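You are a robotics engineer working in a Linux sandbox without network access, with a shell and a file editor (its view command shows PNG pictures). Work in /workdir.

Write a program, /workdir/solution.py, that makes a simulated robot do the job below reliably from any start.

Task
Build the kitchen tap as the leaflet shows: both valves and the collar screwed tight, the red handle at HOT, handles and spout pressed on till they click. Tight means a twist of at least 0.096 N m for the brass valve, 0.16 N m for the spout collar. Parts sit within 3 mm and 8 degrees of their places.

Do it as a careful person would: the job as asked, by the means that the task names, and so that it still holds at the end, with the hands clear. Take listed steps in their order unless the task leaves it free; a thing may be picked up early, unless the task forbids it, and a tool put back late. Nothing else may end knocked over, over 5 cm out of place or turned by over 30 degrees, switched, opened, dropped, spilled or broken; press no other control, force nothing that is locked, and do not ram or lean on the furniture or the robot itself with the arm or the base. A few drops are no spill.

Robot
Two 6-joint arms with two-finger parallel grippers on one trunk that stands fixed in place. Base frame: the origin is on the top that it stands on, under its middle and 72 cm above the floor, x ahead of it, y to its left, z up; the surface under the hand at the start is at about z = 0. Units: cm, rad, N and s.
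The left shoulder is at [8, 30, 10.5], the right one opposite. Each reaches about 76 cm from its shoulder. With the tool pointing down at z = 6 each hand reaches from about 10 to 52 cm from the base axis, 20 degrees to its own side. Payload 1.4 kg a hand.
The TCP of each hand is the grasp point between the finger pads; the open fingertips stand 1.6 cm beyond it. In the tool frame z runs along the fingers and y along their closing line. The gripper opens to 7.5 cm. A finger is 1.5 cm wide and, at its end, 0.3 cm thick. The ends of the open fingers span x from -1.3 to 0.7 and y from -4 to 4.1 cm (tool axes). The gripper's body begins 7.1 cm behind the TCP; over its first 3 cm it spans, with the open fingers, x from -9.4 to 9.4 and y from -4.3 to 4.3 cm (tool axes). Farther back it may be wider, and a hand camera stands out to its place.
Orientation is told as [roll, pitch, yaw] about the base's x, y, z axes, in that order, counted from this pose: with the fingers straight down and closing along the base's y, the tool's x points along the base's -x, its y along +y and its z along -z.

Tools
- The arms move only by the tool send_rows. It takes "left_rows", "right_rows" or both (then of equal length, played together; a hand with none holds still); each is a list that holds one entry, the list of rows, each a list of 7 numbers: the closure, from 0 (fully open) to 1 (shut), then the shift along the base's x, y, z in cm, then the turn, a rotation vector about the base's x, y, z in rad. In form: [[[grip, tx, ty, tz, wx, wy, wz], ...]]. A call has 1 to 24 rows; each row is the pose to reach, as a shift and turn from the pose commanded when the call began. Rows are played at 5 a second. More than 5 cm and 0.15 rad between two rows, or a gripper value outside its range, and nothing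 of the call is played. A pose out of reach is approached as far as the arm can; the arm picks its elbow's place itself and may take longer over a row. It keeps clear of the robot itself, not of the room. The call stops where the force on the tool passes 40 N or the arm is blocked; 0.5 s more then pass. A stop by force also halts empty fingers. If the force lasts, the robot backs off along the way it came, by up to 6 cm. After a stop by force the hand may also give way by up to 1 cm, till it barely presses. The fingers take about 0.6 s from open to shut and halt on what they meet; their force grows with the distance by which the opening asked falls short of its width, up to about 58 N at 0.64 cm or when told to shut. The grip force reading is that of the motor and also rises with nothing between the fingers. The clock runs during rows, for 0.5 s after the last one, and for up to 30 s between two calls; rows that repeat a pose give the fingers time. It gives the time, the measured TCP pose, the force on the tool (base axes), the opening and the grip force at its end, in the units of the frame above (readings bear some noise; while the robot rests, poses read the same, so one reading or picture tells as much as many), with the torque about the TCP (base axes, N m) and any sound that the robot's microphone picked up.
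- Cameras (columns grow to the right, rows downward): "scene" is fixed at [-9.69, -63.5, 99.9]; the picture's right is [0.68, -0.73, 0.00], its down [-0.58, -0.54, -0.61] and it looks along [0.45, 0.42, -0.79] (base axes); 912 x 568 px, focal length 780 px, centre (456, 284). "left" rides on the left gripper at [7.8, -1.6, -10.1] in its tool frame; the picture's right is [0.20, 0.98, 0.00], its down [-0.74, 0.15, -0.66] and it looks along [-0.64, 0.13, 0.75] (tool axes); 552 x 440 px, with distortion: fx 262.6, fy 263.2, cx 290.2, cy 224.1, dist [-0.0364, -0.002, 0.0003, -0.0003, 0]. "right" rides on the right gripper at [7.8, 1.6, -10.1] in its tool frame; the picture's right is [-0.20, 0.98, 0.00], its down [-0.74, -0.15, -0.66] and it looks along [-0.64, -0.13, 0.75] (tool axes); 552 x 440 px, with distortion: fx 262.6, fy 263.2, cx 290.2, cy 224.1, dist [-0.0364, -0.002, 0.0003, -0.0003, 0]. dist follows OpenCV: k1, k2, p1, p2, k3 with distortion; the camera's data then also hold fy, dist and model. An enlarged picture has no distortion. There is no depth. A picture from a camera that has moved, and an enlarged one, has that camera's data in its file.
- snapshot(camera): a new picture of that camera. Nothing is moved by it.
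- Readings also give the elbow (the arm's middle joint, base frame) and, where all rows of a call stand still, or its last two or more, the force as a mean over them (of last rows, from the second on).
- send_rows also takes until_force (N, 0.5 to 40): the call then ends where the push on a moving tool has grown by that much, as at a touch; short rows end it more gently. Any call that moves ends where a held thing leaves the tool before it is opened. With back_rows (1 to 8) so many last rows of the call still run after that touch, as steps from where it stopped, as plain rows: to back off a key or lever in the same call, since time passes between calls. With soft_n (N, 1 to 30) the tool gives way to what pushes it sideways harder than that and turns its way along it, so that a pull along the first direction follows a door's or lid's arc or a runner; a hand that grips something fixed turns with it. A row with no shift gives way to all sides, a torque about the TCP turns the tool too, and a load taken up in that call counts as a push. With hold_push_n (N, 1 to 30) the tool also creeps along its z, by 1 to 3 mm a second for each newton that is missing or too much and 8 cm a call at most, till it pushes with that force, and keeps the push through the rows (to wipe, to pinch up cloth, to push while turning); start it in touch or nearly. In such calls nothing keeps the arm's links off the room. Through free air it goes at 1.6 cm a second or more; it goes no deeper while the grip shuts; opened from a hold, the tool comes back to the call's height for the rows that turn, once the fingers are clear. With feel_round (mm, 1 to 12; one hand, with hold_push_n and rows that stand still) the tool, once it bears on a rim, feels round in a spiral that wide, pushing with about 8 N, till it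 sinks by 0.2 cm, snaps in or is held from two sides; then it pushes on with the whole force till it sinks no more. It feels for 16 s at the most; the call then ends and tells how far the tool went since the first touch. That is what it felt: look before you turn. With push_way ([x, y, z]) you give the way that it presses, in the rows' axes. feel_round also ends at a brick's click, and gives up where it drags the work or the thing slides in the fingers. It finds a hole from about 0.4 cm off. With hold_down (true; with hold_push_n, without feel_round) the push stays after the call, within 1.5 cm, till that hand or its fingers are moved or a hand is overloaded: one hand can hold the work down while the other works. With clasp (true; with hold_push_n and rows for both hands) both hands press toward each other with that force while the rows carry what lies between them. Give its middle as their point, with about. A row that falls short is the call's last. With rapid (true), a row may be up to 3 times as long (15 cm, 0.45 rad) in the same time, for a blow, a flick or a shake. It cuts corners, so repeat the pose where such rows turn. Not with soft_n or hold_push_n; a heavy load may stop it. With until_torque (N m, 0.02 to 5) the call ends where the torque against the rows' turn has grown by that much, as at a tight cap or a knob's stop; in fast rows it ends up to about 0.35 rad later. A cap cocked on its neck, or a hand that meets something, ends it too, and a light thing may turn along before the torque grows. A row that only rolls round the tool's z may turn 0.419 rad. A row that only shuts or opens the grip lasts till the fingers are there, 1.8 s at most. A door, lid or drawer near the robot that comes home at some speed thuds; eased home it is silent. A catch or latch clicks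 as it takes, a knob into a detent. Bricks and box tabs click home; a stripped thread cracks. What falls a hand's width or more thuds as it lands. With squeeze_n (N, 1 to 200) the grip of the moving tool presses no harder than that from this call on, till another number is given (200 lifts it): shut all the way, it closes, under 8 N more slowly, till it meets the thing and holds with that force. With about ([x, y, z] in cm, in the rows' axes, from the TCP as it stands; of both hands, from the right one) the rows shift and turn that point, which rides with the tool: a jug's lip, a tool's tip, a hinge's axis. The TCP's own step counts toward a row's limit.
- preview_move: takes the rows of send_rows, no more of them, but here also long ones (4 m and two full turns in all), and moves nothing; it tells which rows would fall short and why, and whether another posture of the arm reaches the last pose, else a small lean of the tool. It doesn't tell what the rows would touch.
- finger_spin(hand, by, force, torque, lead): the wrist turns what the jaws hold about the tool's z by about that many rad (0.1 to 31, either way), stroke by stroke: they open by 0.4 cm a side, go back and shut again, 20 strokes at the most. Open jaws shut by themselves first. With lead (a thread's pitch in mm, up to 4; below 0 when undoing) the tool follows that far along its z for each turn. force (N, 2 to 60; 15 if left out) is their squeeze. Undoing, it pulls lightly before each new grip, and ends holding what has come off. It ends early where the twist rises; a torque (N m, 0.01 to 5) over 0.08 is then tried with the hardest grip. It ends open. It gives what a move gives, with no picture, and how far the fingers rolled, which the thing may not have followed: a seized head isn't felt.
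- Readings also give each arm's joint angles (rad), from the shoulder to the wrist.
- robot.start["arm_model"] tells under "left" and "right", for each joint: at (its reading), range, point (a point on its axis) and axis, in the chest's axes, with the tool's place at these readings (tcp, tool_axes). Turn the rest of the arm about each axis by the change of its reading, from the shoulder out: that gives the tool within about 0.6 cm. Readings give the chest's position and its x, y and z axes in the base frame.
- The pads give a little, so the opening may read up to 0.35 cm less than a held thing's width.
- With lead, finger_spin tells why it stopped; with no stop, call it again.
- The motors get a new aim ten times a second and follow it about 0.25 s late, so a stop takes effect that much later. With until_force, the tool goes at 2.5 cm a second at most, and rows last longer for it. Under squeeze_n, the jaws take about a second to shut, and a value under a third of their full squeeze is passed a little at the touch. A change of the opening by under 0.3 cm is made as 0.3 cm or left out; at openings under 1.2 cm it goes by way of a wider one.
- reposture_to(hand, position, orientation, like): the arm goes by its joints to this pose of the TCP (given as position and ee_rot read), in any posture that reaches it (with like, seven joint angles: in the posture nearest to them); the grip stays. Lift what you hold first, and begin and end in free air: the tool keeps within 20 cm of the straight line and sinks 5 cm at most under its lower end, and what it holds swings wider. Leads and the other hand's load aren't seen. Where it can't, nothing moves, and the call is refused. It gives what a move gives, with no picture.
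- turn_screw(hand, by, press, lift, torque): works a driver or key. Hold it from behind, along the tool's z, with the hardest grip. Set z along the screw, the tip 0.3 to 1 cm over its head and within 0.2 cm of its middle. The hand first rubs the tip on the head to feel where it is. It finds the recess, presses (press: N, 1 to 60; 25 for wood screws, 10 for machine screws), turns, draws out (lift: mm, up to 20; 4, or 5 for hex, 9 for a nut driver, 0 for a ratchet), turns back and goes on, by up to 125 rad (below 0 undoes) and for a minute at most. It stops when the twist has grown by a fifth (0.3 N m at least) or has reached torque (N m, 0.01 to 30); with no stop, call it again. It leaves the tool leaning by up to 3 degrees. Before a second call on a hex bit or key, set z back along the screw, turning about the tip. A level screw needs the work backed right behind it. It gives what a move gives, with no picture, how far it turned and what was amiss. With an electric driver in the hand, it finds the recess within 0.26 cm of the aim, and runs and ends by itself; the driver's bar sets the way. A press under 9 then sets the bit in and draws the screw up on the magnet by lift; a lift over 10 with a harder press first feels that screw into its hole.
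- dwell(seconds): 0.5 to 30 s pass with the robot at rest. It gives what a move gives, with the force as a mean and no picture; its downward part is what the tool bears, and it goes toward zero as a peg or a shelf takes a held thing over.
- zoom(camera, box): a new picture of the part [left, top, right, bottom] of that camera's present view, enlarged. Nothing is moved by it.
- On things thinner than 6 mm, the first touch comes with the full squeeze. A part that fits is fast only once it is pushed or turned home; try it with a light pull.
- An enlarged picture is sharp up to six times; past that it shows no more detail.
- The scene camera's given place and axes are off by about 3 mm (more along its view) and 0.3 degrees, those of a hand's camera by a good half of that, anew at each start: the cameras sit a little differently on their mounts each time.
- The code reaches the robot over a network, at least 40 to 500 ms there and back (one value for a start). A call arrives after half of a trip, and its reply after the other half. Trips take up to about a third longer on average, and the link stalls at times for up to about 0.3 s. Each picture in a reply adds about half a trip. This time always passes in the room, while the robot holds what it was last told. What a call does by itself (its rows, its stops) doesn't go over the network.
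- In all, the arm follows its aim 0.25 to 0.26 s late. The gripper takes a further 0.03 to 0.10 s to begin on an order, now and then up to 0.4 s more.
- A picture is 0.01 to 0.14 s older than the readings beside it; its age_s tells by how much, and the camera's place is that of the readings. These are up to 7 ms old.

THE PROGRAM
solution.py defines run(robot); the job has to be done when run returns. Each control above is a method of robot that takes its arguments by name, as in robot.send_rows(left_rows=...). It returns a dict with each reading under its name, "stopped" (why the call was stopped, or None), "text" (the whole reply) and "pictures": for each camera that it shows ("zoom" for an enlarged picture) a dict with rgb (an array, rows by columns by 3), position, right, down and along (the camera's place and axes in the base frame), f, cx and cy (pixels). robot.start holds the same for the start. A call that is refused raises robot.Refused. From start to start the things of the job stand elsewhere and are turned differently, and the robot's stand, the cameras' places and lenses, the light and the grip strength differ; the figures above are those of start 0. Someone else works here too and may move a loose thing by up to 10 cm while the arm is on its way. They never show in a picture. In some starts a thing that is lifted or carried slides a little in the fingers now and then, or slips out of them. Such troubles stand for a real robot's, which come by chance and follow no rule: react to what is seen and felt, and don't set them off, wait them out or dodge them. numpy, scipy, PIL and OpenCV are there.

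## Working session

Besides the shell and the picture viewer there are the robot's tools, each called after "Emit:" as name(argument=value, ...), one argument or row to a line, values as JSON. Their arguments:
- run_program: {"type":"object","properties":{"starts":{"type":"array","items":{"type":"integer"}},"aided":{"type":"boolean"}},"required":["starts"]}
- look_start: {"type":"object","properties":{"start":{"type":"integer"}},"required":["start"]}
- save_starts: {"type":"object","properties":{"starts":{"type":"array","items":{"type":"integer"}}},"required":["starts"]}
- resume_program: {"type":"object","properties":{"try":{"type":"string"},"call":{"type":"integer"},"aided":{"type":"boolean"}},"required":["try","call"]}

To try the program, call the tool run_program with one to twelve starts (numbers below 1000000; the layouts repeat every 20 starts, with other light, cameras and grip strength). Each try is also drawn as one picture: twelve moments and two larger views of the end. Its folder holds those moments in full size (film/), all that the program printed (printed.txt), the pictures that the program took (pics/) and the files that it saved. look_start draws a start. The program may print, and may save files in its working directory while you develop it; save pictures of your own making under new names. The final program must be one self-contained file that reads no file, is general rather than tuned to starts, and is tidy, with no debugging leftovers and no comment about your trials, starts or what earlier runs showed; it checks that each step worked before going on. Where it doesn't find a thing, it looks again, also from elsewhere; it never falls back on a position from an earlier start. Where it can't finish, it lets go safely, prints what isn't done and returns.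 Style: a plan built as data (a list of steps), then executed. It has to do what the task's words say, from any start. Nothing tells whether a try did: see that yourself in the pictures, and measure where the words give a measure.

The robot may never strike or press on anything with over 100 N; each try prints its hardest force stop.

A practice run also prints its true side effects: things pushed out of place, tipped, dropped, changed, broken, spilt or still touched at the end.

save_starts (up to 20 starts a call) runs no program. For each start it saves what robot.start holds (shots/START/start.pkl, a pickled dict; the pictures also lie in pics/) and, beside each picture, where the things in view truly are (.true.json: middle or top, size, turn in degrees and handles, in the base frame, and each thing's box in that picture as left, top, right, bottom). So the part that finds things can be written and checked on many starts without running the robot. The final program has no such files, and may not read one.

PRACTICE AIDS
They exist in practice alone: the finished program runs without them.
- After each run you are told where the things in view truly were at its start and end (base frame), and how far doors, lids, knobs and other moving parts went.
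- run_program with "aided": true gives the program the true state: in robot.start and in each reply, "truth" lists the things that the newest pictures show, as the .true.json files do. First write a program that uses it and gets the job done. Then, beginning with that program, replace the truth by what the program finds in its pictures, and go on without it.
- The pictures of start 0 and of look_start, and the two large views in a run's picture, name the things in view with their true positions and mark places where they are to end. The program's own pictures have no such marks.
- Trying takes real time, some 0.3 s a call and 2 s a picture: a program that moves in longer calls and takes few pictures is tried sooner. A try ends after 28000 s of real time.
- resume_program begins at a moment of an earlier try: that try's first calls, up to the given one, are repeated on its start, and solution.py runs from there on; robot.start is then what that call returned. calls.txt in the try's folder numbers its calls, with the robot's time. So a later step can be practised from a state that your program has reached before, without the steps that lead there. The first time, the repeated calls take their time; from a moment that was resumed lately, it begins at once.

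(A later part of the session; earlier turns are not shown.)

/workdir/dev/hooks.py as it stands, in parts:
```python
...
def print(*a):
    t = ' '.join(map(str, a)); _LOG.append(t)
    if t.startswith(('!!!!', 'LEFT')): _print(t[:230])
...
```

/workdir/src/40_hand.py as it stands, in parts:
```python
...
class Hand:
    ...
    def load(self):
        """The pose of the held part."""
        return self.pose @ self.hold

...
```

Emit:
run_program(
  starts=[100,101,102,103,104,105,106,107,108,109,110,111],
  aided=false,
)

```text
start 100: the program ran to its end; ended at 2230 s after 1093 calls; force stops 0; side effects: none; picture: runs/029_start100/film.png
truly, at the start (base frame, cm): valve shroud middle [24.0, -26.8, 2.1], turned -90.0 degrees; valve shroud middle [27.5, -33.2, 2.1], turned -90.0 degrees; flow limiter middle [25.0, -13.0, 1.8], turned -90.0 degrees; spout bush middle [25.0, -5.5, 2.6], turned -90.0 degrees; brass valve middle [35.5, 13.0, 3.9], turned -90.0 degrees; red tap handle middle [42.5, 19.7, 2.7], turned -90.0 degrees; brass valve middle [42.8, 13.0, 3.9], turned -90.0 degrees; blue tap handle middle [38.3, 25.7, 2.7], turned -90.0 degrees; spout collar middle [25.0, 2.0, 2.3], turned -90.0 degrees; swan neck spout middle [33.2, -27.0, 3.4], turned -125.0 degrees; tap leaflet middle [60.2, -45.4, 13.3], turned -90.0 degrees; tap body middle [36.5, -4.0, 6.0], turned -90.0 degrees; tap kit board middle [32.5, -4.0, 1.4], turned -90.0 degrees; vice jaw middle [41.4, 64.0, 9.3], slid to -0.2 (shut -0.2, open 5.5); worktop end piece middle [72.0, 45.0, 19.4], turned 0.0 degrees; vice handle middle [29.3, 64.0, 5.7], turned to 0.0 degrees (shut 0.0, open 4900.0)
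truly, at the end (base frame, cm): valve shroud middle [36.7, 4.6, 10.5], turned -6.0 degrees; valve shroud middle [36.6, -12.5, 10.5], turned -49.0 degrees; brass valve middle [36.6, -12.4, 10.1], turned -90.0 degrees; red tap handle middle [36.6, 4.6, 13.0], turned -115.0 degrees; brass valve middle [36.6, 4.6, 10.1], turned -90.0 degrees; blue tap handle middle [36.6, -12.4, 13.0], turned -135.0 degrees; spout collar middle [36.6, -3.9, 10.5], turned -82.0 degrees; swan neck spout middle [30.2, -3.9, 19.4], turned -90.0 degrees; vice handle middle [29.3, 64.0, 5.7], turned to 0.0 degrees (shut 0.0, open 4900.0); orange t-shirt middle [7.7, -59.7, 4.4], its own corners (two of the hem, then the upper outer ends) [[-1.7, -60.5, 0.3], [8.7, -57.9, 0.2], [-0.4, -72.6, 1.2], [0.8, -53.8, 0.1]], the middle of its top edge [18.7, -62.9, 0.5], 12% lying open; vice jaw middle [41.4, 64.0, 9.3], slid to -0.2 (shut -0.2, open 5.5); tap leaflet middle [60.2, -45.4, 13.3], turned -90.0 degrees; tap body middle [36.6, -3.9, 6.0], turned -90.0 degrees; tap kit board middle [32.6, -3.9, 1.4], turned -90.0 degrees
truly, parts that move: vice jaw slides from -2 (shut) to 55 (open) mm: -2 at the start, -2 to -2 on the way, -2 at the end; vice handle turns from 0 (shut) to 4900 (open) degrees: 0 at the start, 0 to 0 on the way, 0 at the end
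valve at COLD: done
valve at HOT: done
shroud at HOT: done
shroud at COLD: done
red handle at HOT: done
blue handle at COLD: done
limiter at middle: done
bush at middle: the bush does not press home
bush at middle: done
collar at middle: done
spout at middle: done
The tap is built.

start 101: the program ran to its end; ended at 2786 s after 1121 calls; force stops 0; side effects: none; picture: runs/029_start101/film.png
truly, at the start (base frame, cm): valve shroud middle [24.0, -26.8, 2.1], turned -90.0 degrees; valve shroud middle [27.5, -33.2, 2.1], turned -90.0 degrees; flow limiter middle [25.0, -13.0, 1.8], turned -90.0 degrees; spout bush middle [25.0, -5.5, 2.6], turned -90.0 degrees; brass valve middle [35.5, 13.0, 3.9], turned -90.0 degrees; red tap handle middle [42.5, 19.7, 2.7], turned -90.0 degrees; brass valve middle [42.8, 13.0, 3.9], turned -90.0 degrees; blue tap handle middle [38.3, 25.7, 2.7], turned -90.0 degrees; spout collar middle [25.0, 2.0, 2.3], turned -90.0 degrees; swan neck spout middle [33.2, -27.0, 3.4], turned -125.0 degrees; tap leaflet middle [59.2, -45.4, 13.3], turned -86.0 degrees; tap body middle [36.5, -4.0, 6.0], turned -90.0 degrees; tap kit board middle [32.5, -4.0, 1.4], turned -90.0 degrees; vice jaw middle [41.4, 64.0, 9.3], slid to -0.2 (shut -0.2, open 5.5); worktop end piece middle [72.0, 45.0, 19.4], turned 0.0 degrees; vice handle middle [29.3, 64.0, 5.7], turned to 0.0 degrees (shut 0.0, open 4900.0)
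truly, at the end (base frame, cm): valve shroud middle [36.4, 4.5, 10.5], turned -7.0 degrees; valve shroud middle [36.4, -12.5, 10.5], turned -51.0 degrees; brass valve middle [36.5, -12.5, 10.1], turned -91.0 degrees; red tap handle middle [36.5, 4.5, 13.0], turned -117.0 degrees; brass valve middle [36.5, 4.5, 10.1], turned -91.0 degrees; blue tap handle middle [36.5, -12.5, 13.0], turned -131.0 degrees; spout collar middle [36.5, -4.0, 10.5], turned -82.0 degrees; swan neck spout middle [30.0, -4.2, 19.4], turned -89.0 degrees; orange t-shirt middle [7.7, -59.7, 4.4], its own corners (two of the hem, then the upper outer ends) [[-1.7, -60.5, 0.3], [8.7, -57.9, 0.2], [-0.4, -72.6, 1.2], [0.8, -53.8, 0.1]], the middle of its top edge [18.7, -62.9, 0.5], 12% lying open; tap leaflet middle [59.2, -45.4, 13.3], turned -86.0 degrees; vice jaw middle [41.4, 64.0, 9.3], slid to -0.2 (shut -0.2, open 5.5); tap body middle [36.5, -4.0, 6.0], turned -90.0 degrees; tap kit board middle [32.5, -4.0, 1.4], turned -90.0 degrees
truly, parts that move: vice jaw slides from -2 (shut) to 55 (open) mm: -2 at the start, -2 to -2 on the way, -2 at the end; vice handle turns from 0 (shut) to 4900 (open) degrees: 0 at the start, 0 to 0 on the way, 0 at the end
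valve at COLD: done
valve at HOT: done
shroud at HOT: done
shroud at COLD: done
red handle at HOT: done
blue handle at COLD: the blue handle is not where it was
blue handle at COLD: done
limiter at middle: done
bush at middle: done
collar at middle: done
spout at middle: done
The tap is built.

start 102: the program ran to its end; ended at 3078 s after 1233 calls; force stops 0; side effects: none; picture: runs/029_start102/film.png
truly, at the start (base frame, cm): valve shroud middle [24.0, -26.8, 2.1], turned -90.0 degrees; valve shroud middle [27.5, -33.2, 2.1], turned -90.0 degrees; flow limiter middle [25.0, -13.0, 1.8], turned -90.0 degrees; spout bush middle [25.0, -5.5, 2.6], turned -90.0 degrees; brass valve middle [35.5, 13.0, 3.9], turned -90.0 degrees; red tap handle middle [42.5, 19.7, 2.7], turned -90.0 degrees; brass valve middle [42.8, 13.0, 3.9], turned -90.0 degrees; blue tap handle middle [38.3, 25.7, 2.7], turned -90.0 degrees; spout collar middle [25.0, 2.0, 2.3], turned -90.0 degrees; swan neck spout middle [33.2, -27.0, 3.4], turned -125.0 degrees; tap leaflet middle [60.0, -44.3, 13.3], turned -88.0 degrees; tap body middle [36.5, -4.0, 6.0], turned -90.0 degrees; tap kit board middle [32.5, -4.0, 1.4], turned -90.0 degrees; vice jaw middle [41.4, 64.0, 9.3], slid to -0.2 (shut -0.2, open 5.5); worktop end piece middle [72.0, 45.0, 19.4], turned 0.0 degrees; vice handle middle [29.3, 64.0, 5.7], turned to 0.0 degrees (shut 0.0, open 4900.0)
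truly, at the end (base frame, cm): valve shroud middle [36.6, 4.5, 10.5], turned -7.0 degrees; valve shroud middle [36.5, -12.5, 10.5], turned -47.0 degrees; brass valve middle [36.5, -12.5, 10.1], turned -90.0 degrees; red tap handle middle [36.6, 4.5, 13.0], turned -117.0 degrees; brass valve middle [36.6, 4.5, 10.1], turned -91.0 degrees; blue tap handle middle [36.5, -12.5, 13.0], turned -136.0 degrees; spout collar middle [36.5, -4.0, 10.5], turned -70.0 degrees; swan neck spout middle [30.1, -4.0, 19.4], turned -90.0 degrees; vice handle middle [29.3, 64.0, 5.7], turned to 0.0 degrees (shut 0.0, open 4900.0); orange t-shirt middle [7.7, -59.7, 4.4], its own corners (two of the hem, then the upper outer ends) [[-1.7, -60.5, 0.3], [8.7, -57.9, 0.2], [-0.4, -72.6, 1.2], [0.8, -53.8, 0.1]], the middle of its top edge [18.7, -62.9, 0.5], 12% lying open; vice jaw middle [41.4, 64.0, 9.3], slid to -0.2 (shut -0.2, open 5.5); tap leaflet middle [60.0, -44.3, 13.3], turned -88.0 degrees; tap body middle [36.5, -4.0, 6.0], turned -90.0 degrees; tap kit board middle [32.5, -4.0, 1.4], turned -90.0 degrees
truly, parts that move: vice jaw slides from -2 (shut) to 55 (open) mm: -2 at the start, -2 to -2 on the way, -2 at the end; vice handle turns from 0 (shut) to 4900 (open) degrees: 0 at the start, 0 to 0 on the way, 0 at the end
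valve at COLD: done
valve at HOT: the fingers have caught the valve amiss
valve at HOT: done
shroud at HOT: done
shroud at COLD: the right arm was stopped: stopped in row 5 (right hand): the held thing left the tool; the commanded pose is now the measured one
shroud at COLD: done
red handle at HOT: done
blue handle at COLD: done
limiter at middle: done
bush at middle: done
collar at middle: done
spout at middle: the spout is not where it was
spout at middle: done
The tap is built.

start 103: the program ran to its end; ended at 2490 s after 1135 calls; force stops 0; side effects: none; picture: runs/029_start103/film.png
truly, at the start (base frame, cm): valve shroud middle [24.0, -26.8, 2.1], turned -90.0 degrees; valve shroud middle [27.5, -33.2, 2.1], turned -90.0 degrees; flow limiter middle [25.0, -13.0, 1.8], turned -90.0 degrees; spout bush middle [25.0, -5.5, 2.6], turned -90.0 degrees; brass valve middle [35.5, 13.0, 3.9], turned -90.0 degrees; red tap handle middle [42.5, 19.7, 2.7], turned -90.0 degrees; brass valve middle [42.8, 13.0, 3.9], turned -90.0 degrees; blue tap handle middle [38.3, 25.7, 2.7], turned -90.0 degrees; spout collar middle [25.0, 2.0, 2.3], turned -90.0 degrees; swan neck spout middle [33.2, -27.0, 3.4], turned -125.0 degrees; tap leaflet middle [59.9, -43.7, 13.3], turned -93.0 degrees; tap body middle [36.5, -4.0, 6.0], turned -90.0 degrees; tap kit board middle [32.5, -4.0, 1.4], turned -90.0 degrees; vice jaw middle [41.4, 64.0, 9.3], slid to -0.2 (shut -0.2, open 5.5); worktop end piece middle [72.0, 45.0, 19.4], turned 0.0 degrees; orange t-shirt middle [7.7, -59.7, 4.4], its own corners (two of the hem, then the upper outer ends) [[-1.7, -60.5, 0.3], [8.7, -57.9, 0.2], [-0.4, -72.6, 1.2], [0.8, -53.8, 0.1]], the middle of its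 top edge [18.7, -62.9, 0.5], 12% lying open
truly, at the end (base frame, cm): valve shroud middle [36.6, 4.4, 10.5], turned -96.0 degrees; valve shroud middle [36.6, -12.6, 10.5], turned -51.0 degrees; brass valve middle [36.6, -12.6, 10.1], turned -91.0 degrees; red tap handle middle [36.6, 4.4, 13.0], turned -116.0 degrees; brass valve middle [36.6, 4.4, 10.1], turned -91.0 degrees; blue tap handle middle [36.6, -12.6, 13.0], turned -134.0 degrees; spout collar middle [36.6, -4.1, 10.5], turned -125.0 degrees; swan neck spout middle [30.2, -4.2, 19.4], turned -89.0 degrees; orange t-shirt middle [7.7, -59.7, 4.4], its own corners (two of the hem, then the upper outer ends) [[-1.7, -60.5, 0.3], [8.7, -57.9, 0.2], [-0.4, -72.6, 1.2], [0.8, -53.8, 0.1]], the middle of its top edge [18.7, -62.9, 0.5], 12% lying open; vice jaw middle [41.4, 64.0, 9.3], slid to -0.2 (shut -0.2, open 5.5); tap leaflet middle [59.9, -43.7, 13.3], turned -93.0 degrees; tap body middle [36.6, -4.1, 6.0], turned -90.0 degrees; tap kit board middle [32.5, -4.0, 1.4], turned -90.0 degrees
truly, parts that move: vice jaw slides from -2 (shut) to 55 (open) mm: -2 at the start, -2 to -2 on the way, -2 at the end
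valve at COLD: the fingers have caught the valve amiss
valve at COLD: done
valve at HOT: done
shroud at HOT: done
shroud at COLD: done
red handle at HOT: done
blue handle at COLD: done
limiter at middle: done
bush at middle: done
collar at middle: done
spout at middle: done
The tap is built.

start 104: the program ran to its end; ended at 2339 s after 1128 calls; force stops 0; side effects: none; picture: runs/029_start104/film.png
truly, at the start (base frame, cm): valve shroud middle [24.0, -26.8, 2.1], turned -90.0 degrees; valve shroud middle [27.5, -33.2, 2.1], turned -90.0 degrees; spout bush middle [25.0, -5.5, 2.6], turned -90.0 degrees; brass valve middle [35.5, 13.0, 3.9], turned -90.0 degrees; red tap handle middle [42.5, 19.7, 2.7], turned -90.0 degrees; brass valve middle [42.8, 13.0, 3.9], turned -90.0 degrees; blue tap handle middle [38.3, 25.7, 2.7], turned -90.0 degrees; spout collar middle [25.0, 2.0, 2.3], turned -90.0 degrees; swan neck spout middle [33.2, -27.0, 3.4], turned -125.0 degrees; tap leaflet middle [60.9, -45.1, 13.3], turned -88.0 degrees; tap body middle [36.5, -4.0, 6.0], turned -90.0 degrees; tap kit board middle [32.5, -4.0, 1.4], turned -90.0 degrees; vice jaw middle [41.4, 64.0, 9.3], slid to -0.2 (shut -0.2, open 5.5); worktop end piece middle [72.0, 45.0, 19.4], turned 0.0 degrees; vice handle middle [29.3, 64.0, 5.7], turned to 0.0 degrees (shut 0.0, open 4900.0)
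truly, at the end (base frame, cm): valve shroud middle [36.6, 4.4, 10.5], turned -8.0 degrees; valve shroud middle [36.5, -12.5, 10.5], turned -49.0 degrees; brass valve middle [36.5, -12.5, 10.1], turned -91.0 degrees; red tap handle middle [36.6, 4.5, 13.0], turned -113.0 degrees; brass valve middle [36.6, 4.5, 10.1], turned -90.0 degrees; blue tap handle middle [36.5, -12.5, 13.0], turned -138.0 degrees; spout collar middle [36.6, -4.0, 10.5], turned -87.0 degrees; swan neck spout middle [30.1, -4.0, 19.4], turned -90.0 degrees; vice handle middle [29.3, 64.0, 5.7], turned to 0.0 degrees (shut 0.0, open 4900.0); orange t-shirt middle [7.7, -59.7, 4.4], its own corners (two of the hem, then the upper outer ends) [[-1.7, -60.5, 0.3], [8.7, -57.9, 0.2], [-0.4, -72.6, 1.2], [0.8, -53.8, 0.1]], the middle of its top edge [18.7, -62.9, 0.5], 12% lying open; vice jaw middle [41.4, 64.0, 9.3], slid to -0.2 (shut -0.2, open 5.5); tap leaflet middle [60.9, -45.1, 13.3], turned -88.0 degrees; tap body middle [36.6, -4.0, 6.0], turned -90.0 degrees; tap kit board middle [32.5, -4.0, 1.4], turned -90.0 degrees
truly, parts that move: vice jaw slides from -2 (shut) to 55 (open) mm: -2 at the start, -2 to -2 on the way, -2 at the end; vice handle turns from 0 (shut) to 4900 (open) degrees: 0 at the start, 0 to 0 on the way, 0 at the end
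valve at COLD: done
valve at HOT: done
shroud at HOT: done
shroud at COLD: done
red handle at HOT: done
blue handle at COLD: done
limiter at middle: done
bush at middle: the bush is not where it was
bush at middle: done
collar at middle: done
spout at middle: done
clearing the hands: the left hand does not get to its goal
The tap is built.

start 105: the program ran to its end; ended at 2246 s after 1098 calls; force stops 0; side effects: none; picture: runs/029_start105/film.png
truly, at the start (base frame, cm): valve shroud middle [24.0, -26.8, 2.1], turned -90.0 degrees; valve shroud middle [27.5, -33.2, 2.1], turned -90.0 degrees; flow limiter middle [25.0, -13.0, 1.8], turned -90.0 degrees; spout bush middle [25.0, -5.5, 2.6], turned -90.0 degrees; brass valve middle [35.5, 13.0, 3.9], turned -90.0 degrees; red tap handle middle [42.5, 19.7, 2.7], turned -90.0 degrees; brass valve middle [42.8, 13.0, 3.9], turned -90.0 degrees; blue tap handle middle [38.3, 25.7, 2.7], turned -90.0 degrees; spout collar middle [25.0, 2.0, 2.3], turned -90.0 degrees; swan neck spout middle [33.2, -27.0, 3.4], turned -125.0 degrees; tap leaflet middle [58.6, -43.6, 13.3], turned -93.0 degrees; tap body middle [36.5, -4.0, 6.0], turned -90.0 degrees; tap kit board middle [32.5, -4.0, 1.4], turned -90.0 degrees; vice jaw middle [41.4, 64.0, 9.3], slid to -0.2 (shut -0.2, open 5.5); worktop end piece middle [72.0, 45.0, 19.4], turned 0.0 degrees; orange t-shirt middle [7.7, -59.7, 4.4], its own corners (two of the hem, then the upper outer ends) [[-1.7, -60.5, 0.3], [8.7, -57.9, 0.2], [-0.4, -72.6, 1.2], [0.8, -53.8, 0.1]], the middle of its top edge [18.7, -62.9, 0.5], 12% lying open
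truly, at the end (base frame, cm): valve shroud middle [36.6, 4.4, 10.5], turned -8.0 degrees; valve shroud middle [36.5, -12.6, 10.5], turned -57.0 degrees; brass valve middle [36.6, -12.6, 10.1], turned -91.0 degrees; red tap handle middle [36.6, 4.4, 13.0], turned -116.0 degrees; brass valve middle [36.6, 4.4, 10.1], turned -91.0 degrees; blue tap handle middle [36.6, -12.6, 13.0], turned -137.0 degrees; spout collar middle [36.6, -4.1, 10.5], turned -125.0 degrees; swan neck spout middle [30.1, -4.2, 19.4], turned -89.0 degrees; orange t-shirt middle [7.7, -59.7, 4.4], its own corners (two of the hem, then the upper outer ends) [[-1.7, -60.5, 0.3], [8.7, -57.9, 0.2], [-0.4, -72.6, 1.2], [0.8, -53.8, 0.1]], the middle of its top edge [18.7, -62.9, 0.5], 12% lying open; vice jaw middle [41.4, 64.0, 9.3], slid to -0.2 (shut -0.2, open 5.5); tap leaflet middle [58.6, -43.6, 13.3], turned -93.0 degrees; tap body middle [36.6, -4.1, 6.0], turned -90.0 degrees; tap kit board middle [32.5, -4.0, 1.4], turned -90.0 degrees
truly, parts that move: vice jaw slides from -2 (shut) to 55 (open) mm: -2 at the start, -2 to -2 on the way, -2 at the end; vice handle turns from 0 (shut) to 4900 (open) degrees: 0 at the start, 0 to 0 on the way, 0 at the end
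valve at COLD: done
valve at HOT: done
shroud at HOT: done
shroud at COLD: done
red handle at HOT: done
blue handle at COLD: done
limiter at middle: done
bush at middle: done
collar at middle: done
spout at middle: done
The tap is built.

start 106: the program ran to its end; ended at 2047 s after 976 calls; force stops 0; side effects: none; picture: runs/029_start106/film.png
truly, at the start (base frame, cm): valve shroud middle [24.0, -26.8, 2.1], turned -90.0 degrees; valve shroud middle [27.5, -33.2, 2.1], turned -90.0 degrees; spout bush middle [25.0, -5.5, 2.6], turned -90.0 degrees; brass valve middle [35.5, 13.0, 3.9], turned -90.0 degrees; red tap handle middle [42.5, 19.7, 2.7], turned -90.0 degrees; brass valve middle [42.8, 13.0, 3.9], turned -90.0 degrees; blue tap handle middle [38.3, 25.7, 2.7], turned -90.0 degrees; spout collar middle [25.0, 2.0, 2.3], turned -90.0 degrees; swan neck spout middle [33.2, -27.0, 3.4], turned -125.0 degrees; tap leaflet middle [58.2, -44.9, 13.3], turned -91.0 degrees; tap body middle [36.5, -4.0, 6.0], turned -90.0 degrees; tap kit board middle [32.5, -4.0, 1.4], turned -90.0 degrees; vice jaw middle [41.4, 64.0, 9.3], slid to -0.2 (shut -0.2, open 5.5); worktop end piece middle [72.0, 45.0, 19.4], turned 0.0 degrees; vice handle middle [29.3, 64.0, 5.7], turned to 0.0 degrees (shut 0.0, open 4900.0)
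truly, at the end (base frame, cm): valve shroud middle [36.6, 4.4, 10.5], turned -97.0 degrees; valve shroud middle [36.6, -12.6, 10.5], turned -50.0 degrees; brass valve middle [36.6, -12.5, 10.1], turned -90.0 degrees; red tap handle middle [36.6, 4.5, 13.0], turned -115.0 degrees; brass valve middle [36.6, 4.5, 10.1], turned -91.0 degrees; blue tap handle middle [36.6, -12.5, 13.0], turned -137.0 degrees; spout collar middle [36.6, -4.0, 10.5], turned -137.0 degrees; swan neck spout middle [30.1, -4.1, 19.4], turned -89.0 degrees; vice handle middle [29.3, 64.0, 5.7], turned to 0.0 degrees (shut 0.0, open 4900.0); vice jaw middle [41.4, 64.0, 9.3], slid to -0.2 (shut -0.2, open 5.5); orange t-shirt middle [7.7, -59.7, 4.4], its own corners (two of the hem, then the upper outer ends) [[-1.7, -60.5, 0.3], [8.7, -57.9, 0.2], [-0.4, -72.6, 1.2], [0.8, -53.8, 0.1]], the middle of its top edge [18.7, -62.9, 0.5], 12% lying open; tap leaflet middle [58.2, -44.9, 13.3], turned -91.0 degrees; tap body middle [36.6, -4.0, 6.0], turned -90.0 degrees; tap kit board middle [32.5, -4.0, 1.4], turned -90.0 degrees
truly, parts that move: vice jaw slides from -2 (shut) to 55 (open) mm: -2 at the start, -2 to -2 on the way, -2 at the end; vice handle turns from 0 (shut) to 4900 (open) degrees: 0 at the start, 0 to 0 on the way, 0 at the end
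valve at COLD: done
valve at HOT: done
shroud at HOT: done
shroud at COLD: done
red handle at HOT: done
blue handle at COLD: done
limiter at middle: done
bush at middle: done
collar at middle: done
spout at middle: done
The tap is built.

start 107: the program ran to its end; ended at 2123 s after 967 calls; force stops 0; side effects: none; picture: runs/029_start107/film.png
truly, at the start (base frame, cm): valve shroud middle [24.0, -26.8, 2.1], turned -90.0 degrees; valve shroud middle [27.5, -33.2, 2.1], turned -90.0 degrees; flow limiter middle [25.0, -13.0, 1.8], turned -90.0 degrees; spout bush middle [25.0, -5.5, 2.6], turned -90.0 degrees; brass valve middle [35.5, 13.0, 3.9], turned -90.0 degrees; red tap handle middle [42.5, 19.7, 2.7], turned -90.0 degrees; brass valve middle [42.8, 13.0, 3.9], turned -90.0 degrees; blue tap handle middle [38.3, 25.7, 2.7], turned -90.0 degrees; spout collar middle [25.0, 2.0, 2.3], turned -90.0 degrees; swan neck spout middle [33.2, -27.0, 3.4], turned -125.0 degrees; tap leaflet middle [61.0, -44.0, 13.3], turned -90.0 degrees; tap body middle [36.5, -4.0, 6.0], turned -90.0 degrees; tap kit board middle [32.5, -4.0, 1.4], turned -90.0 degrees; vice jaw middle [41.4, 64.0, 9.3], slid to -0.2 (shut -0.2, open 5.5); worktop end piece middle [72.0, 45.0, 19.4], turned 0.0 degrees; orange t-shirt middle [7.7, -59.7, 4.4], its own corners (two of the hem, then the upper outer ends) [[-1.7, -60.5, 0.3], [8.7, -57.9, 0.2], [-0.4, -72.6, 1.2], [0.8, -53.8, 0.1]], the middle of its top edge [18.7, -62.9, 0.5], 12% lying open
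truly, at the end (base frame, cm): valve shroud middle [36.6, 4.6, 10.5], turned -6.0 degrees; valve shroud middle [36.6, -12.4, 10.5], turned -49.0 degrees; brass valve middle [36.5, -12.5, 10.1], turned -90.0 degrees; red tap handle middle [36.5, 4.5, 13.0], turned -112.0 degrees; brass valve middle [36.5, 4.5, 10.1], turned -91.0 degrees; blue tap handle middle [36.5, -12.5, 13.0], turned -137.0 degrees; spout collar middle [36.5, -4.0, 10.5], turned -77.0 degrees; swan neck spout middle [30.1, -4.0, 19.4], turned -89.0 degrees; vice jaw middle [41.4, 64.0, 9.3], slid to -0.2 (shut -0.2, open 5.5); orange t-shirt middle [7.7, -59.7, 4.4], its own corners (two of the hem, then the upper outer ends) [[-1.7, -60.5, 0.3], [8.7, -57.9, 0.2], [-0.4, -72.6, 1.2], [0.8, -53.8, 0.1]], the middle of its top edge [18.7, -62.9, 0.5], 12% lying open; tap leaflet middle [61.0, -44.0, 13.3], turned -90.0 degrees; tap body middle [36.5, -4.0, 6.0], turned -90.0 degrees; tap kit board middle [32.5, -4.0, 1.4], turned -90.0 degrees
truly, parts that move: vice jaw slides from -2 (shut) to 55 (open) mm: -2 at the start, -2 to -2 on the way, -2 at the end
valve at COLD: done
valve at HOT: done
shroud at HOT: done
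shroud at COLD: done
red handle at HOT: the red handle is not where it was
red handle at HOT: done
blue handle at COLD: done
limiter at middle: done
bush at middle: done
collar at middle: done
spout at middle: done
The tap is built.

start 108: the program ran to its end; ended at 2676 s after 1057 calls; force stops 0; side effects: none; picture: runs/029_start108/film.png
truly, at the start (base frame, cm): valve shroud middle [24.0, -26.8, 2.1], turned -90.0 degrees; valve shroud middle [27.5, -33.2, 2.1], turned -90.0 degrees; spout bush middle [25.0, -5.5, 2.6], turned -90.0 degrees; brass valve middle [35.5, 13.0, 3.9], turned -90.0 degrees; red tap handle middle [42.5, 19.7, 2.7], turned -90.0 degrees; brass valve middle [42.8, 13.0, 3.9], turned -90.0 degrees; blue tap handle middle [38.3, 25.7, 2.7], turned -90.0 degrees; spout collar middle [25.0, 2.0, 2.3], turned -90.0 degrees; swan neck spout middle [33.2, -27.0, 3.4], turned -125.0 degrees; tap leaflet middle [59.9, -45.8, 13.3], turned -86.0 degrees; tap body middle [36.5, -4.0, 6.0], turned -90.0 degrees; tap kit board middle [32.5, -4.0, 1.4], turned -90.0 degrees; vice jaw middle [41.4, 64.0, 9.3], slid to -0.2 (shut -0.2, open 5.5); worktop end piece middle [72.0, 45.0, 19.4], turned 0.0 degrees; vice handle middle [29.3, 64.0, 5.7], turned to 0.0 degrees (shut 0.0, open 4900.0); orange t-shirt middle [7.7, -59.7, 4.4], its own corners (two of the hem, then the upper outer ends) [[-1.7, -60.5, 0.3], [8.7, -57.9, 0.2], [-0.4, -72.6, 1.2], [0.8, -53.8, 0.1]], the middle of its top edge [18.7, -62.9, 0.5], 12% lying open
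truly, at the end (base frame, cm): valve shroud middle [36.5, 4.5, 10.5], turned -97.0 degrees; valve shroud middle [36.5, -12.5, 10.5], turned -53.0 degrees; brass valve middle [36.6, -12.5, 10.1], turned -91.0 degrees; red tap handle middle [36.5, 4.5, 13.0], turned -114.0 degrees; brass valve middle [36.5, 4.5, 10.1], turned -91.0 degrees; blue tap handle middle [36.6, -12.5, 13.0], turned -137.0 degrees; spout collar middle [36.6, -4.0, 10.5], turned -125.0 degrees; swan neck spout middle [30.1, -4.0, 19.4], turned -89.0 degrees; vice handle middle [29.3, 64.0, 5.7], turned to 0.0 degrees (shut 0.0, open 4900.0); vice jaw middle [41.4, 64.0, 9.3], slid to -0.2 (shut -0.2, open 5.5); orange t-shirt middle [7.7, -59.7, 4.4], its own corners (two of the hem, then the upper outer ends) [[-1.7, -60.5, 0.3], [8.7, -57.9, 0.2], [-0.4, -72.6, 1.2], [0.8, -53.8, 0.1]], the middle of its top edge [18.7, -62.9, 0.5], 12% lying open; tap leaflet middle [59.9, -45.8, 13.3], turned -86.0 degrees; tap body middle [36.6, -4.0, 6.0], turned -90.0 degrees; tap kit board middle [32.5, -4.0, 1.4], turned -90.0 degrees
truly, parts that move: vice jaw slides from -2 (shut) to 55 (open) mm: -2 at the start, -2 to -2 on the way, -2 at the end; vice handle turns from 0 (shut) to 4900 (open) degrees: 0 at the start, 0 to 0 on the way, 0 at the end
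valve at COLD: done
valve at HOT: done
shroud at HOT: done
shroud at COLD: done
red handle at HOT: done
blue handle at COLD: done
limiter at middle: done
bush at middle: done
collar at middle: done
spout at middle: done
The tap is built.

start 109: the program ran to its end; ended at 2455 s after 1117 calls; force stops 0; side effects: none; picture: runs/029_start109/film.png
truly, at the start (base frame, cm): valve shroud middle [24.0, -26.8, 2.1], turned -90.0 degrees; valve shroud middle [27.5, -33.2, 2.1], turned -90.0 degrees; flow limiter middle [25.0, -13.0, 1.8], turned -90.0 degrees; spout bush middle [25.0, -5.5, 2.6], turned -90.0 degrees; brass valve middle [35.5, 13.0, 3.9], turned -90.0 degrees; red tap handle middle [42.5, 19.7, 2.7], turned -90.0 degrees; brass valve middle [42.8, 13.0, 3.9], turned -90.0 degrees; blue tap handle middle [38.3, 25.7, 2.7], turned -90.0 degrees; spout collar middle [25.0, 2.0, 2.3], turned -90.0 degrees; swan neck spout middle [33.2, -27.0, 3.4], turned -125.0 degrees; tap leaflet middle [57.8, -45.2, 13.3], turned -88.0 degrees; tap body middle [36.5, -4.0, 6.0], turned -90.0 degrees; tap kit board middle [32.5, -4.0, 1.4], turned -90.0 degrees; vice jaw middle [41.4, 64.0, 9.3], slid to -0.2 (shut -0.2, open 5.5); worktop end piece middle [72.0, 45.0, 19.4], turned 0.0 degrees; orange t-shirt middle [7.7, -59.7, 4.4], its own corners (two of the hem, then the upper outer ends) [[-1.7, -60.5, 0.3], [8.7, -57.9, 0.2], [-0.4, -72.6, 1.2], [0.8, -53.8, 0.1]], the middle of its top edge [18.7, -62.9, 0.5], 12% lying open
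truly, at the end (base frame, cm): valve shroud middle [36.5, 4.6, 10.5], turned -98.0 degrees; valve shroud middle [36.5, -12.4, 10.5], turned -50.0 degrees; brass valve middle [36.5, -12.4, 10.1], turned -90.0 degrees; red tap handle middle [36.5, 4.6, 13.0], turned -115.0 degrees; brass valve middle [36.5, 4.6, 10.1], turned -90.0 degrees; blue tap handle middle [36.5, -12.4, 13.0], turned -133.0 degrees; spout collar middle [36.5, -3.9, 10.5], turned -77.0 degrees; swan neck spout middle [30.0, -4.0, 19.4], turned -89.0 degrees; vice jaw middle [41.4, 64.0, 9.3], slid to -0.2 (shut -0.2, open 5.5); orange t-shirt middle [7.7, -59.7, 4.4], its own corners (two of the hem, then the upper outer ends) [[-1.7, -60.5, 0.3], [8.7, -57.9, 0.2], [-0.4, -72.6, 1.2], [0.8, -53.8, 0.1]], the middle of its top edge [18.7, -62.9, 0.5], 12% lying open; tap leaflet middle [57.8, -45.2, 13.3], turned -88.0 degrees; tap body middle [36.5, -3.9, 6.0], turned -90.0 degrees; tap kit board middle [32.5, -4.0, 1.4], turned -90.0 degrees
truly, parts that move: vice jaw slides from -2 (shut) to 55 (open) mm: -2 at the start, -2 to -2 on the way, -2 at the end
valve at COLD: done
valve at HOT: done
shroud at HOT: done
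shroud at COLD: the shroud is not where it was
shroud at COLD: done
red handle at HOT: done
blue handle at COLD: the blue handle is not in the fingers
blue handle at COLD: the left arm was stopped: stopped in row 1 (left hand): the held thing left the tool; the commanded pose is now the measured one
blue handle at COLD: done
limiter at middle: done
bush at middle: done
collar at middle: done
spout at middle: done
The tap is built.

start 110: the program ran to its end; ended at 2162 s after 1005 calls; force stops 0; side effects: none; picture: runs/029_start110/film.png
truly, at the start (base frame, cm): valve shroud middle [24.0, -26.8, 2.1], turned -90.0 degrees; valve shroud middle [27.5, -33.2, 2.1], turned -90.0 degrees; flow limiter middle [25.0, -13.0, 1.8], turned -90.0 degrees; spout bush middle [25.0, -5.5, 2.6], turned -90.0 degrees; brass valve middle [35.5, 13.0, 3.9], turned -90.0 degrees; red tap handle middle [42.5, 19.7, 2.7], turned -90.0 degrees; brass valve middle [42.8, 13.0, 3.9], turned -90.0 degrees; blue tap handle middle [38.3, 25.7, 2.7], turned -90.0 degrees; spout collar middle [25.0, 2.0, 2.3], turned -90.0 degrees; swan neck spout middle [33.2, -27.0, 3.4], turned -125.0 degrees; tap leaflet middle [58.9, -44.2, 13.3], turned -90.0 degrees; tap body middle [36.5, -4.0, 6.0], turned -90.0 degrees; tap kit board middle [32.5, -4.0, 1.4], turned -90.0 degrees; vice jaw middle [41.4, 64.0, 9.3], slid to -0.2 (shut -0.2, open 5.5); worktop end piece middle [72.0, 45.0, 19.4], turned 0.0 degrees; orange t-shirt middle [7.7, -59.7, 4.4], its own corners (two of the hem, then the upper outer ends) [[-1.7, -60.5, 0.3], [8.7, -57.9, 0.2], [-0.4, -72.6, 1.2], [0.8, -53.8, 0.1]], the middle of its top edge [18.7, -62.9, 0.5], 12% lying open
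truly, at the end (base frame, cm): valve shroud middle [36.5, 4.6, 10.5], turned -97.0 degrees; valve shroud middle [36.5, -12.4, 10.5], turned -51.0 degrees; brass valve middle [36.6, -12.4, 10.1], turned -90.0 degrees; red tap handle middle [36.6, 4.6, 13.0], turned -114.0 degrees; brass valve middle [36.6, 4.6, 10.1], turned -91.0 degrees; blue tap handle middle [36.6, -12.4, 13.0], turned -137.0 degrees; spout collar middle [36.6, -3.9, 10.5], turned -78.0 degrees; swan neck spout middle [30.1, -4.0, 19.4], turned -89.0 degrees; vice jaw middle [41.4, 64.0, 9.3], slid to -0.2 (shut -0.2, open 5.5); orange t-shirt middle [7.7, -59.7, 4.4], its own corners (two of the hem, then the upper outer ends) [[-1.7, -60.5, 0.3], [8.7, -57.9, 0.2], [-0.4, -72.6, 1.2], [0.8, -53.8, 0.1]], the middle of its top edge [18.7, -62.9, 0.5], 12% lying open; tap leaflet middle [58.9, -44.2, 13.3], turned -90.0 degrees; tap body middle [36.6, -3.9, 6.0], turned -90.0 degrees; tap kit board middle [32.5, -4.0, 1.4], turned -90.0 degrees
truly, parts that move: vice jaw slides from -2 (shut) to 55 (open) mm: -2 at the start, -2 to -2 on the way, -2 at the end
valve at COLD: done
valve at HOT: done
shroud at HOT: done
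shroud at COLD: done
red handle at HOT: done
blue handle at COLD: done
limiter at middle: done
bush at middle: done
collar at middle: done
spout at middle: done
The tap is built.

start 111: the program ran to its end; ended at 2044 s after 979 calls; force stops 0; side effects: none; picture: runs/029_start111/film.png
truly, at the start (base frame, cm): valve shroud middle [24.0, -26.8, 2.1], turned -90.0 degrees; valve shroud middle [27.5, -33.2, 2.1], turned -90.0 degrees; flow limiter middle [25.0, -13.0, 1.8], turned -90.0 degrees; spout bush middle [25.0, -5.5, 2.6], turned -90.0 degrees; brass valve middle [35.5, 13.0, 3.9], turned -90.0 degrees; red tap handle middle [42.5, 19.7, 2.7], turned -90.0 degrees; brass valve middle [42.8, 13.0, 3.9], turned -90.0 degrees; blue tap handle middle [38.3, 25.7, 2.7], turned -90.0 degrees; spout collar middle [25.0, 2.0, 2.3], turned -90.0 degrees; swan neck spout middle [33.2, -27.0, 3.4], turned -125.0 degrees; tap leaflet middle [60.3, -44.2, 13.3], turned -88.0 degrees; tap body middle [36.5, -4.0, 6.0], turned -90.0 degrees; tap kit board middle [32.5, -4.0, 1.4], turned -90.0 degrees; vice jaw middle [41.4, 64.0, 9.3], slid to -0.2 (shut -0.2, open 5.5); worktop end piece middle [72.0, 45.0, 19.4], turned 0.0 degrees; vice handle middle [29.3, 64.0, 5.7], turned to 0.0 degrees (shut 0.0, open 4900.0)
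truly, at the end (base frame, cm): valve shroud middle [36.5, 4.5, 10.5], turned -97.0 degrees; valve shroud middle [36.5, -12.6, 10.5], turned -50.0 degrees; brass valve middle [36.5, -12.5, 10.1], turned -91.0 degrees; red tap handle middle [36.6, 4.5, 13.0], turned -115.0 degrees; brass valve middle [36.6, 4.5, 10.1], turned -91.0 degrees; blue tap handle middle [36.5, -12.5, 13.0], turned -136.0 degrees; spout collar middle [36.5, -4.0, 10.5], turned -125.0 degrees; swan neck spout middle [30.1, -4.1, 19.4], turned -89.0 degrees; vice handle middle [29.3, 64.0, 5.7], turned to 0.0 degrees (shut 0.0, open 4900.0); orange t-shirt middle [7.7, -59.7, 4.4], its own corners (two of the hem, then the upper outer ends) [[-1.7, -60.5, 0.3], [8.7, -57.9, 0.2], [-0.4, -72.6, 1.2], [0.8, -53.8, 0.1]], the middle of its top edge [18.7, -62.9, 0.5], 12% lying open; vice jaw middle [41.4, 64.0, 9.3], slid to -0.2 (shut -0.2, open 5.5); tap leaflet middle [60.3, -44.2, 13.3], turned -88.0 degrees; tap body middle [36.5, -4.0, 6.0], turned -90.0 degrees; tap kit board middle [32.5, -4.0, 1.4], turned -90.0 degrees
truly, parts that move: vice jaw slides from -2 (shut) to 55 (open) mm: -2 at the start, -2 to -2 on the way, -2 at the end; vice handle turns from 0 (shut) to 4900 (open) degrees: 0 at the start, 0 to 0 on the way, 0 at the end
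valve at COLD: done
valve at HOT: done
shroud at HOT: done
shroud at COLD: done
red handle at HOT: done
blue handle at COLD: done
limiter at middle: done
bush at middle: done
collar at middle: done
spout at middle: done
The tap is built.
```

View /workdir/runs/029_start104/film.png

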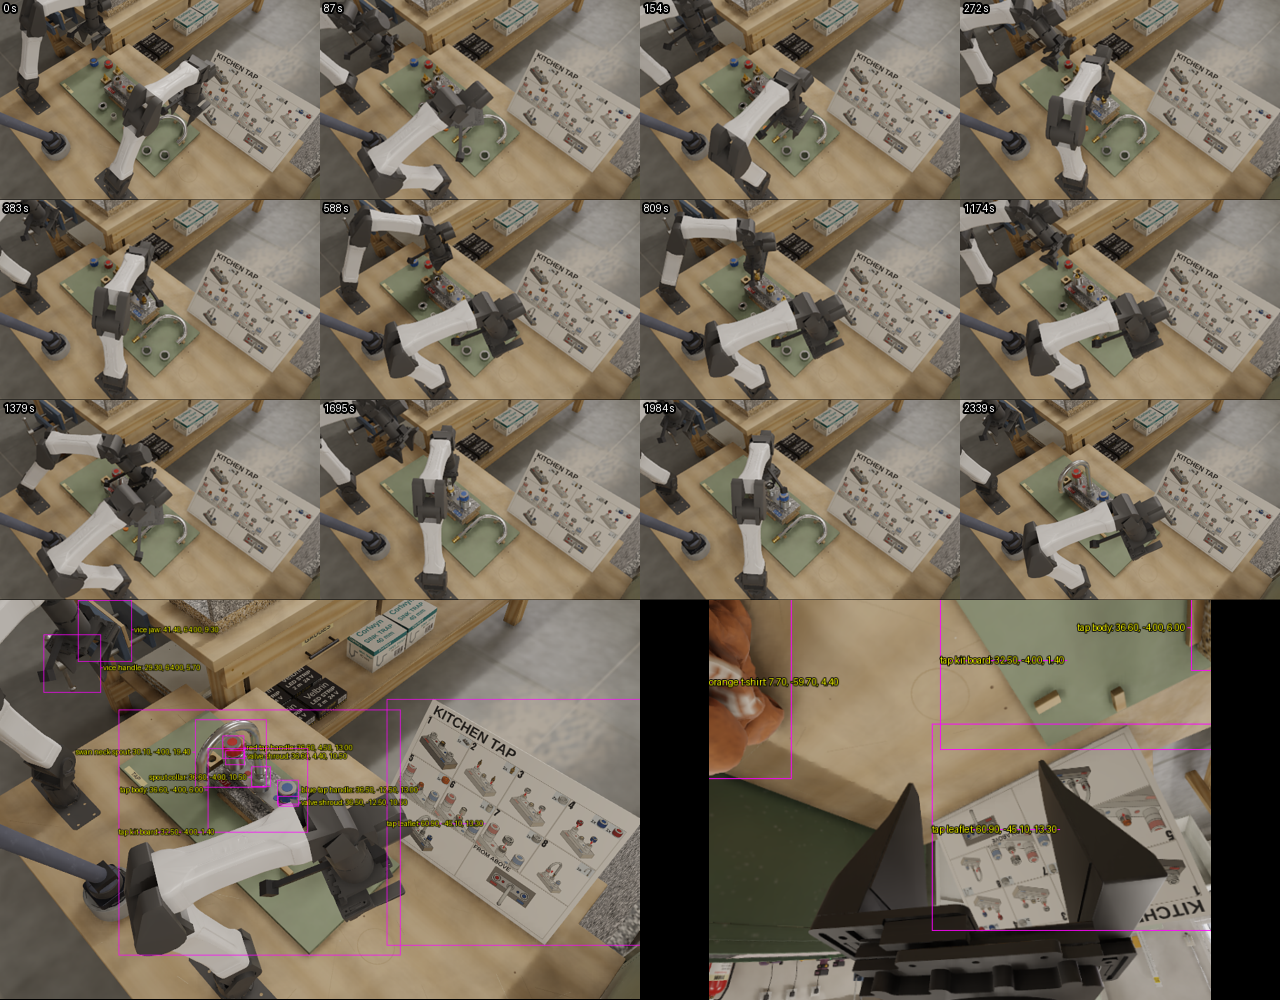

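```bash
cd /workdir; ls runs/029_start104 runs/029_start104/film; ls runs/029_start104/pics | tail -4; tail -22 runs/029_start104/calls.txt | cut -c1-200; df -h /workdir | tail -1
```

```text
runs/029_start104:
calls.txt
film
film.png
pics
printed.txt
solution.py

runs/029_start104/film:
00_0s.png
01_87s.png
02_154s.png
03_272s.png
04_383s.png
05_588s.png
06_809s.png
07_1174s.png
08_1379s.png
09_1695s.png
10_1984s.png
11_2339s.png
972_zoom.json
972_zoom.png
993_zoom.json
993_zoom.png
1107 2303.1 s send_rows
1108 2303.1 s zoom
1109 2306.1 s send_rows
1110 2307.5 s send_rows
1111 2308.8 s send_rows
1112 2310.6 s send_rows
1113 2310.7 s zoom
1114 2312.9 s send_rows
1115 2313.9 s send_rows
1116 2315.0 s send_rows
1117 2316.7 s send_rows
1118 2318.5 s send_rows
1119 2321.3 s send_rows
1120 2322.2 s send_rows
1121 2323.2 s send_rows
1122 2324.4 s send_rows
1123 2328.6 s send_rows
1124 2329.6 s send_rows
1125 2330.9 s send_rows
1126 2332.1 s send_rows
1127 2336.6 s send_rows
1128 2339.4 s send_rows
/dev/vda        252G  6.2G   75G   8% /
```

```bash
cd /workdir; cat > tmp/t62.py <<'E'
import pickle,glob,sys,re,numpy as np
np.set_printoptions(precision=2,suppress=True,linewidth=200)
for d in sorted(glob.glob(f'runs/{sys.argv[1]}*')):
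    D=pickle.load(open(d+'/dbg.pkl','rb')); L={c:(n,kw,r) for c,n,kw,r in D['log']}
    out=[]
    for m in re.finditer(r'\[(\d+)\] tighten True.*\| (\w)',open(d+'/log.txt').read()):
        c=int(m[1]); s={'l':'left','r':'right'}[m[2]]
        free=[L[k][2][s+'_torque'][2] for k in range(max(1,c-110),c) if 'until_torque' in L[k][1] and not L[k][2]['stopped'] and s+'_rows' in L[k][1]]
        T=[L[k][2][s+'_torque'][2] for k in range(c-2,c+1)]
        out.append(f"{s[0]} free {np.mean(free):.2f}(max {np.max(free):.2f}) end {T[-1]:.2f} net {T[-1]-np.mean(free):.2f}")
    print(d[-2:],' | '.join(out))
E
python3 tmp/t62.py 028
```

```text
32 r free 0.07(max 0.19) end 0.57 net 0.50 | l free 0.06(max 0.09) end 0.56 net 0.50 | r free 0.06(max 0.10) end 0.74 net 0.68
33 r free 0.06(max 0.10) end 0.54 net 0.48 | l free 0.06(max 0.10) end 0.47 net 0.41 | r free 0.07(max 0.11) end 0.69 net 0.62
34 r free 0.08(max 0.16) end 0.40 net 0.32 | l free 0.07(max 0.20) end 0.49 net 0.42 | r free 0.10(max 0.15) end 0.37 net 0.27
35 r free 0.07(max 0.25) end 0.49 net 0.42 | l free 0.05(max 0.09) end 0.45 net 0.40 | r free 0.06(max 0.10) end 0.61 net 0.55
36 r free 0.07(max 0.10) end 0.42 net 0.35 | l free 0.06(max 0.08) end 0.51 net 0.45 | r free 0.07(max 0.10) end 0.58 net 0.51
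37 r free 0.06(max 0.09) end 0.51 net 0.45 | l free 0.09(max 0.24) end 0.45 net 0.36 | r free 0.06(max 0.09) end 0.67 net 0.61
38 r free 0.08(max 0.16) end 0.62 net 0.54 | l free 0.07(max 0.18) end 0.48 net 0.41 | r free 0.08(max 0.12) end 0.54 net 0.46
39 r free 0.07(max 0.11) end 0.55 net 0.48 | l free 0.07(max 0.23) end 0.50 net 0.43 | r free 0.07(max 0.09) end 0.63 net 0.56
40 r free 0.07(max 0.10) end 0.56 net 0.49 | l free 0.08(max 0.10) end 0.49 net 0.41 | r free 0.08(max 0.12) end 0.69 net 0.61
41 r free 0.09(max 0.20) end 0.42 net 0.33 | l free 0.06(max 0.10) end 0.53 net 0.47 | r free 0.09(max 0.13) end 0.31 net 0.22
42 r free 0.05(max 0.07) end 0.44 net 0.39 | l free 0.07(max 0.08) end 0.47 net 0.40 | r free 0.07(max 0.10) end 0.56 net 0.49
43 r free 0.07(max 0.17) end 0.65 net 0.58 | l free 0.09(max 0.24) end 0.47 net 0.38 | r free 0.07(max 0.12) end 0.47 net 0.40
```

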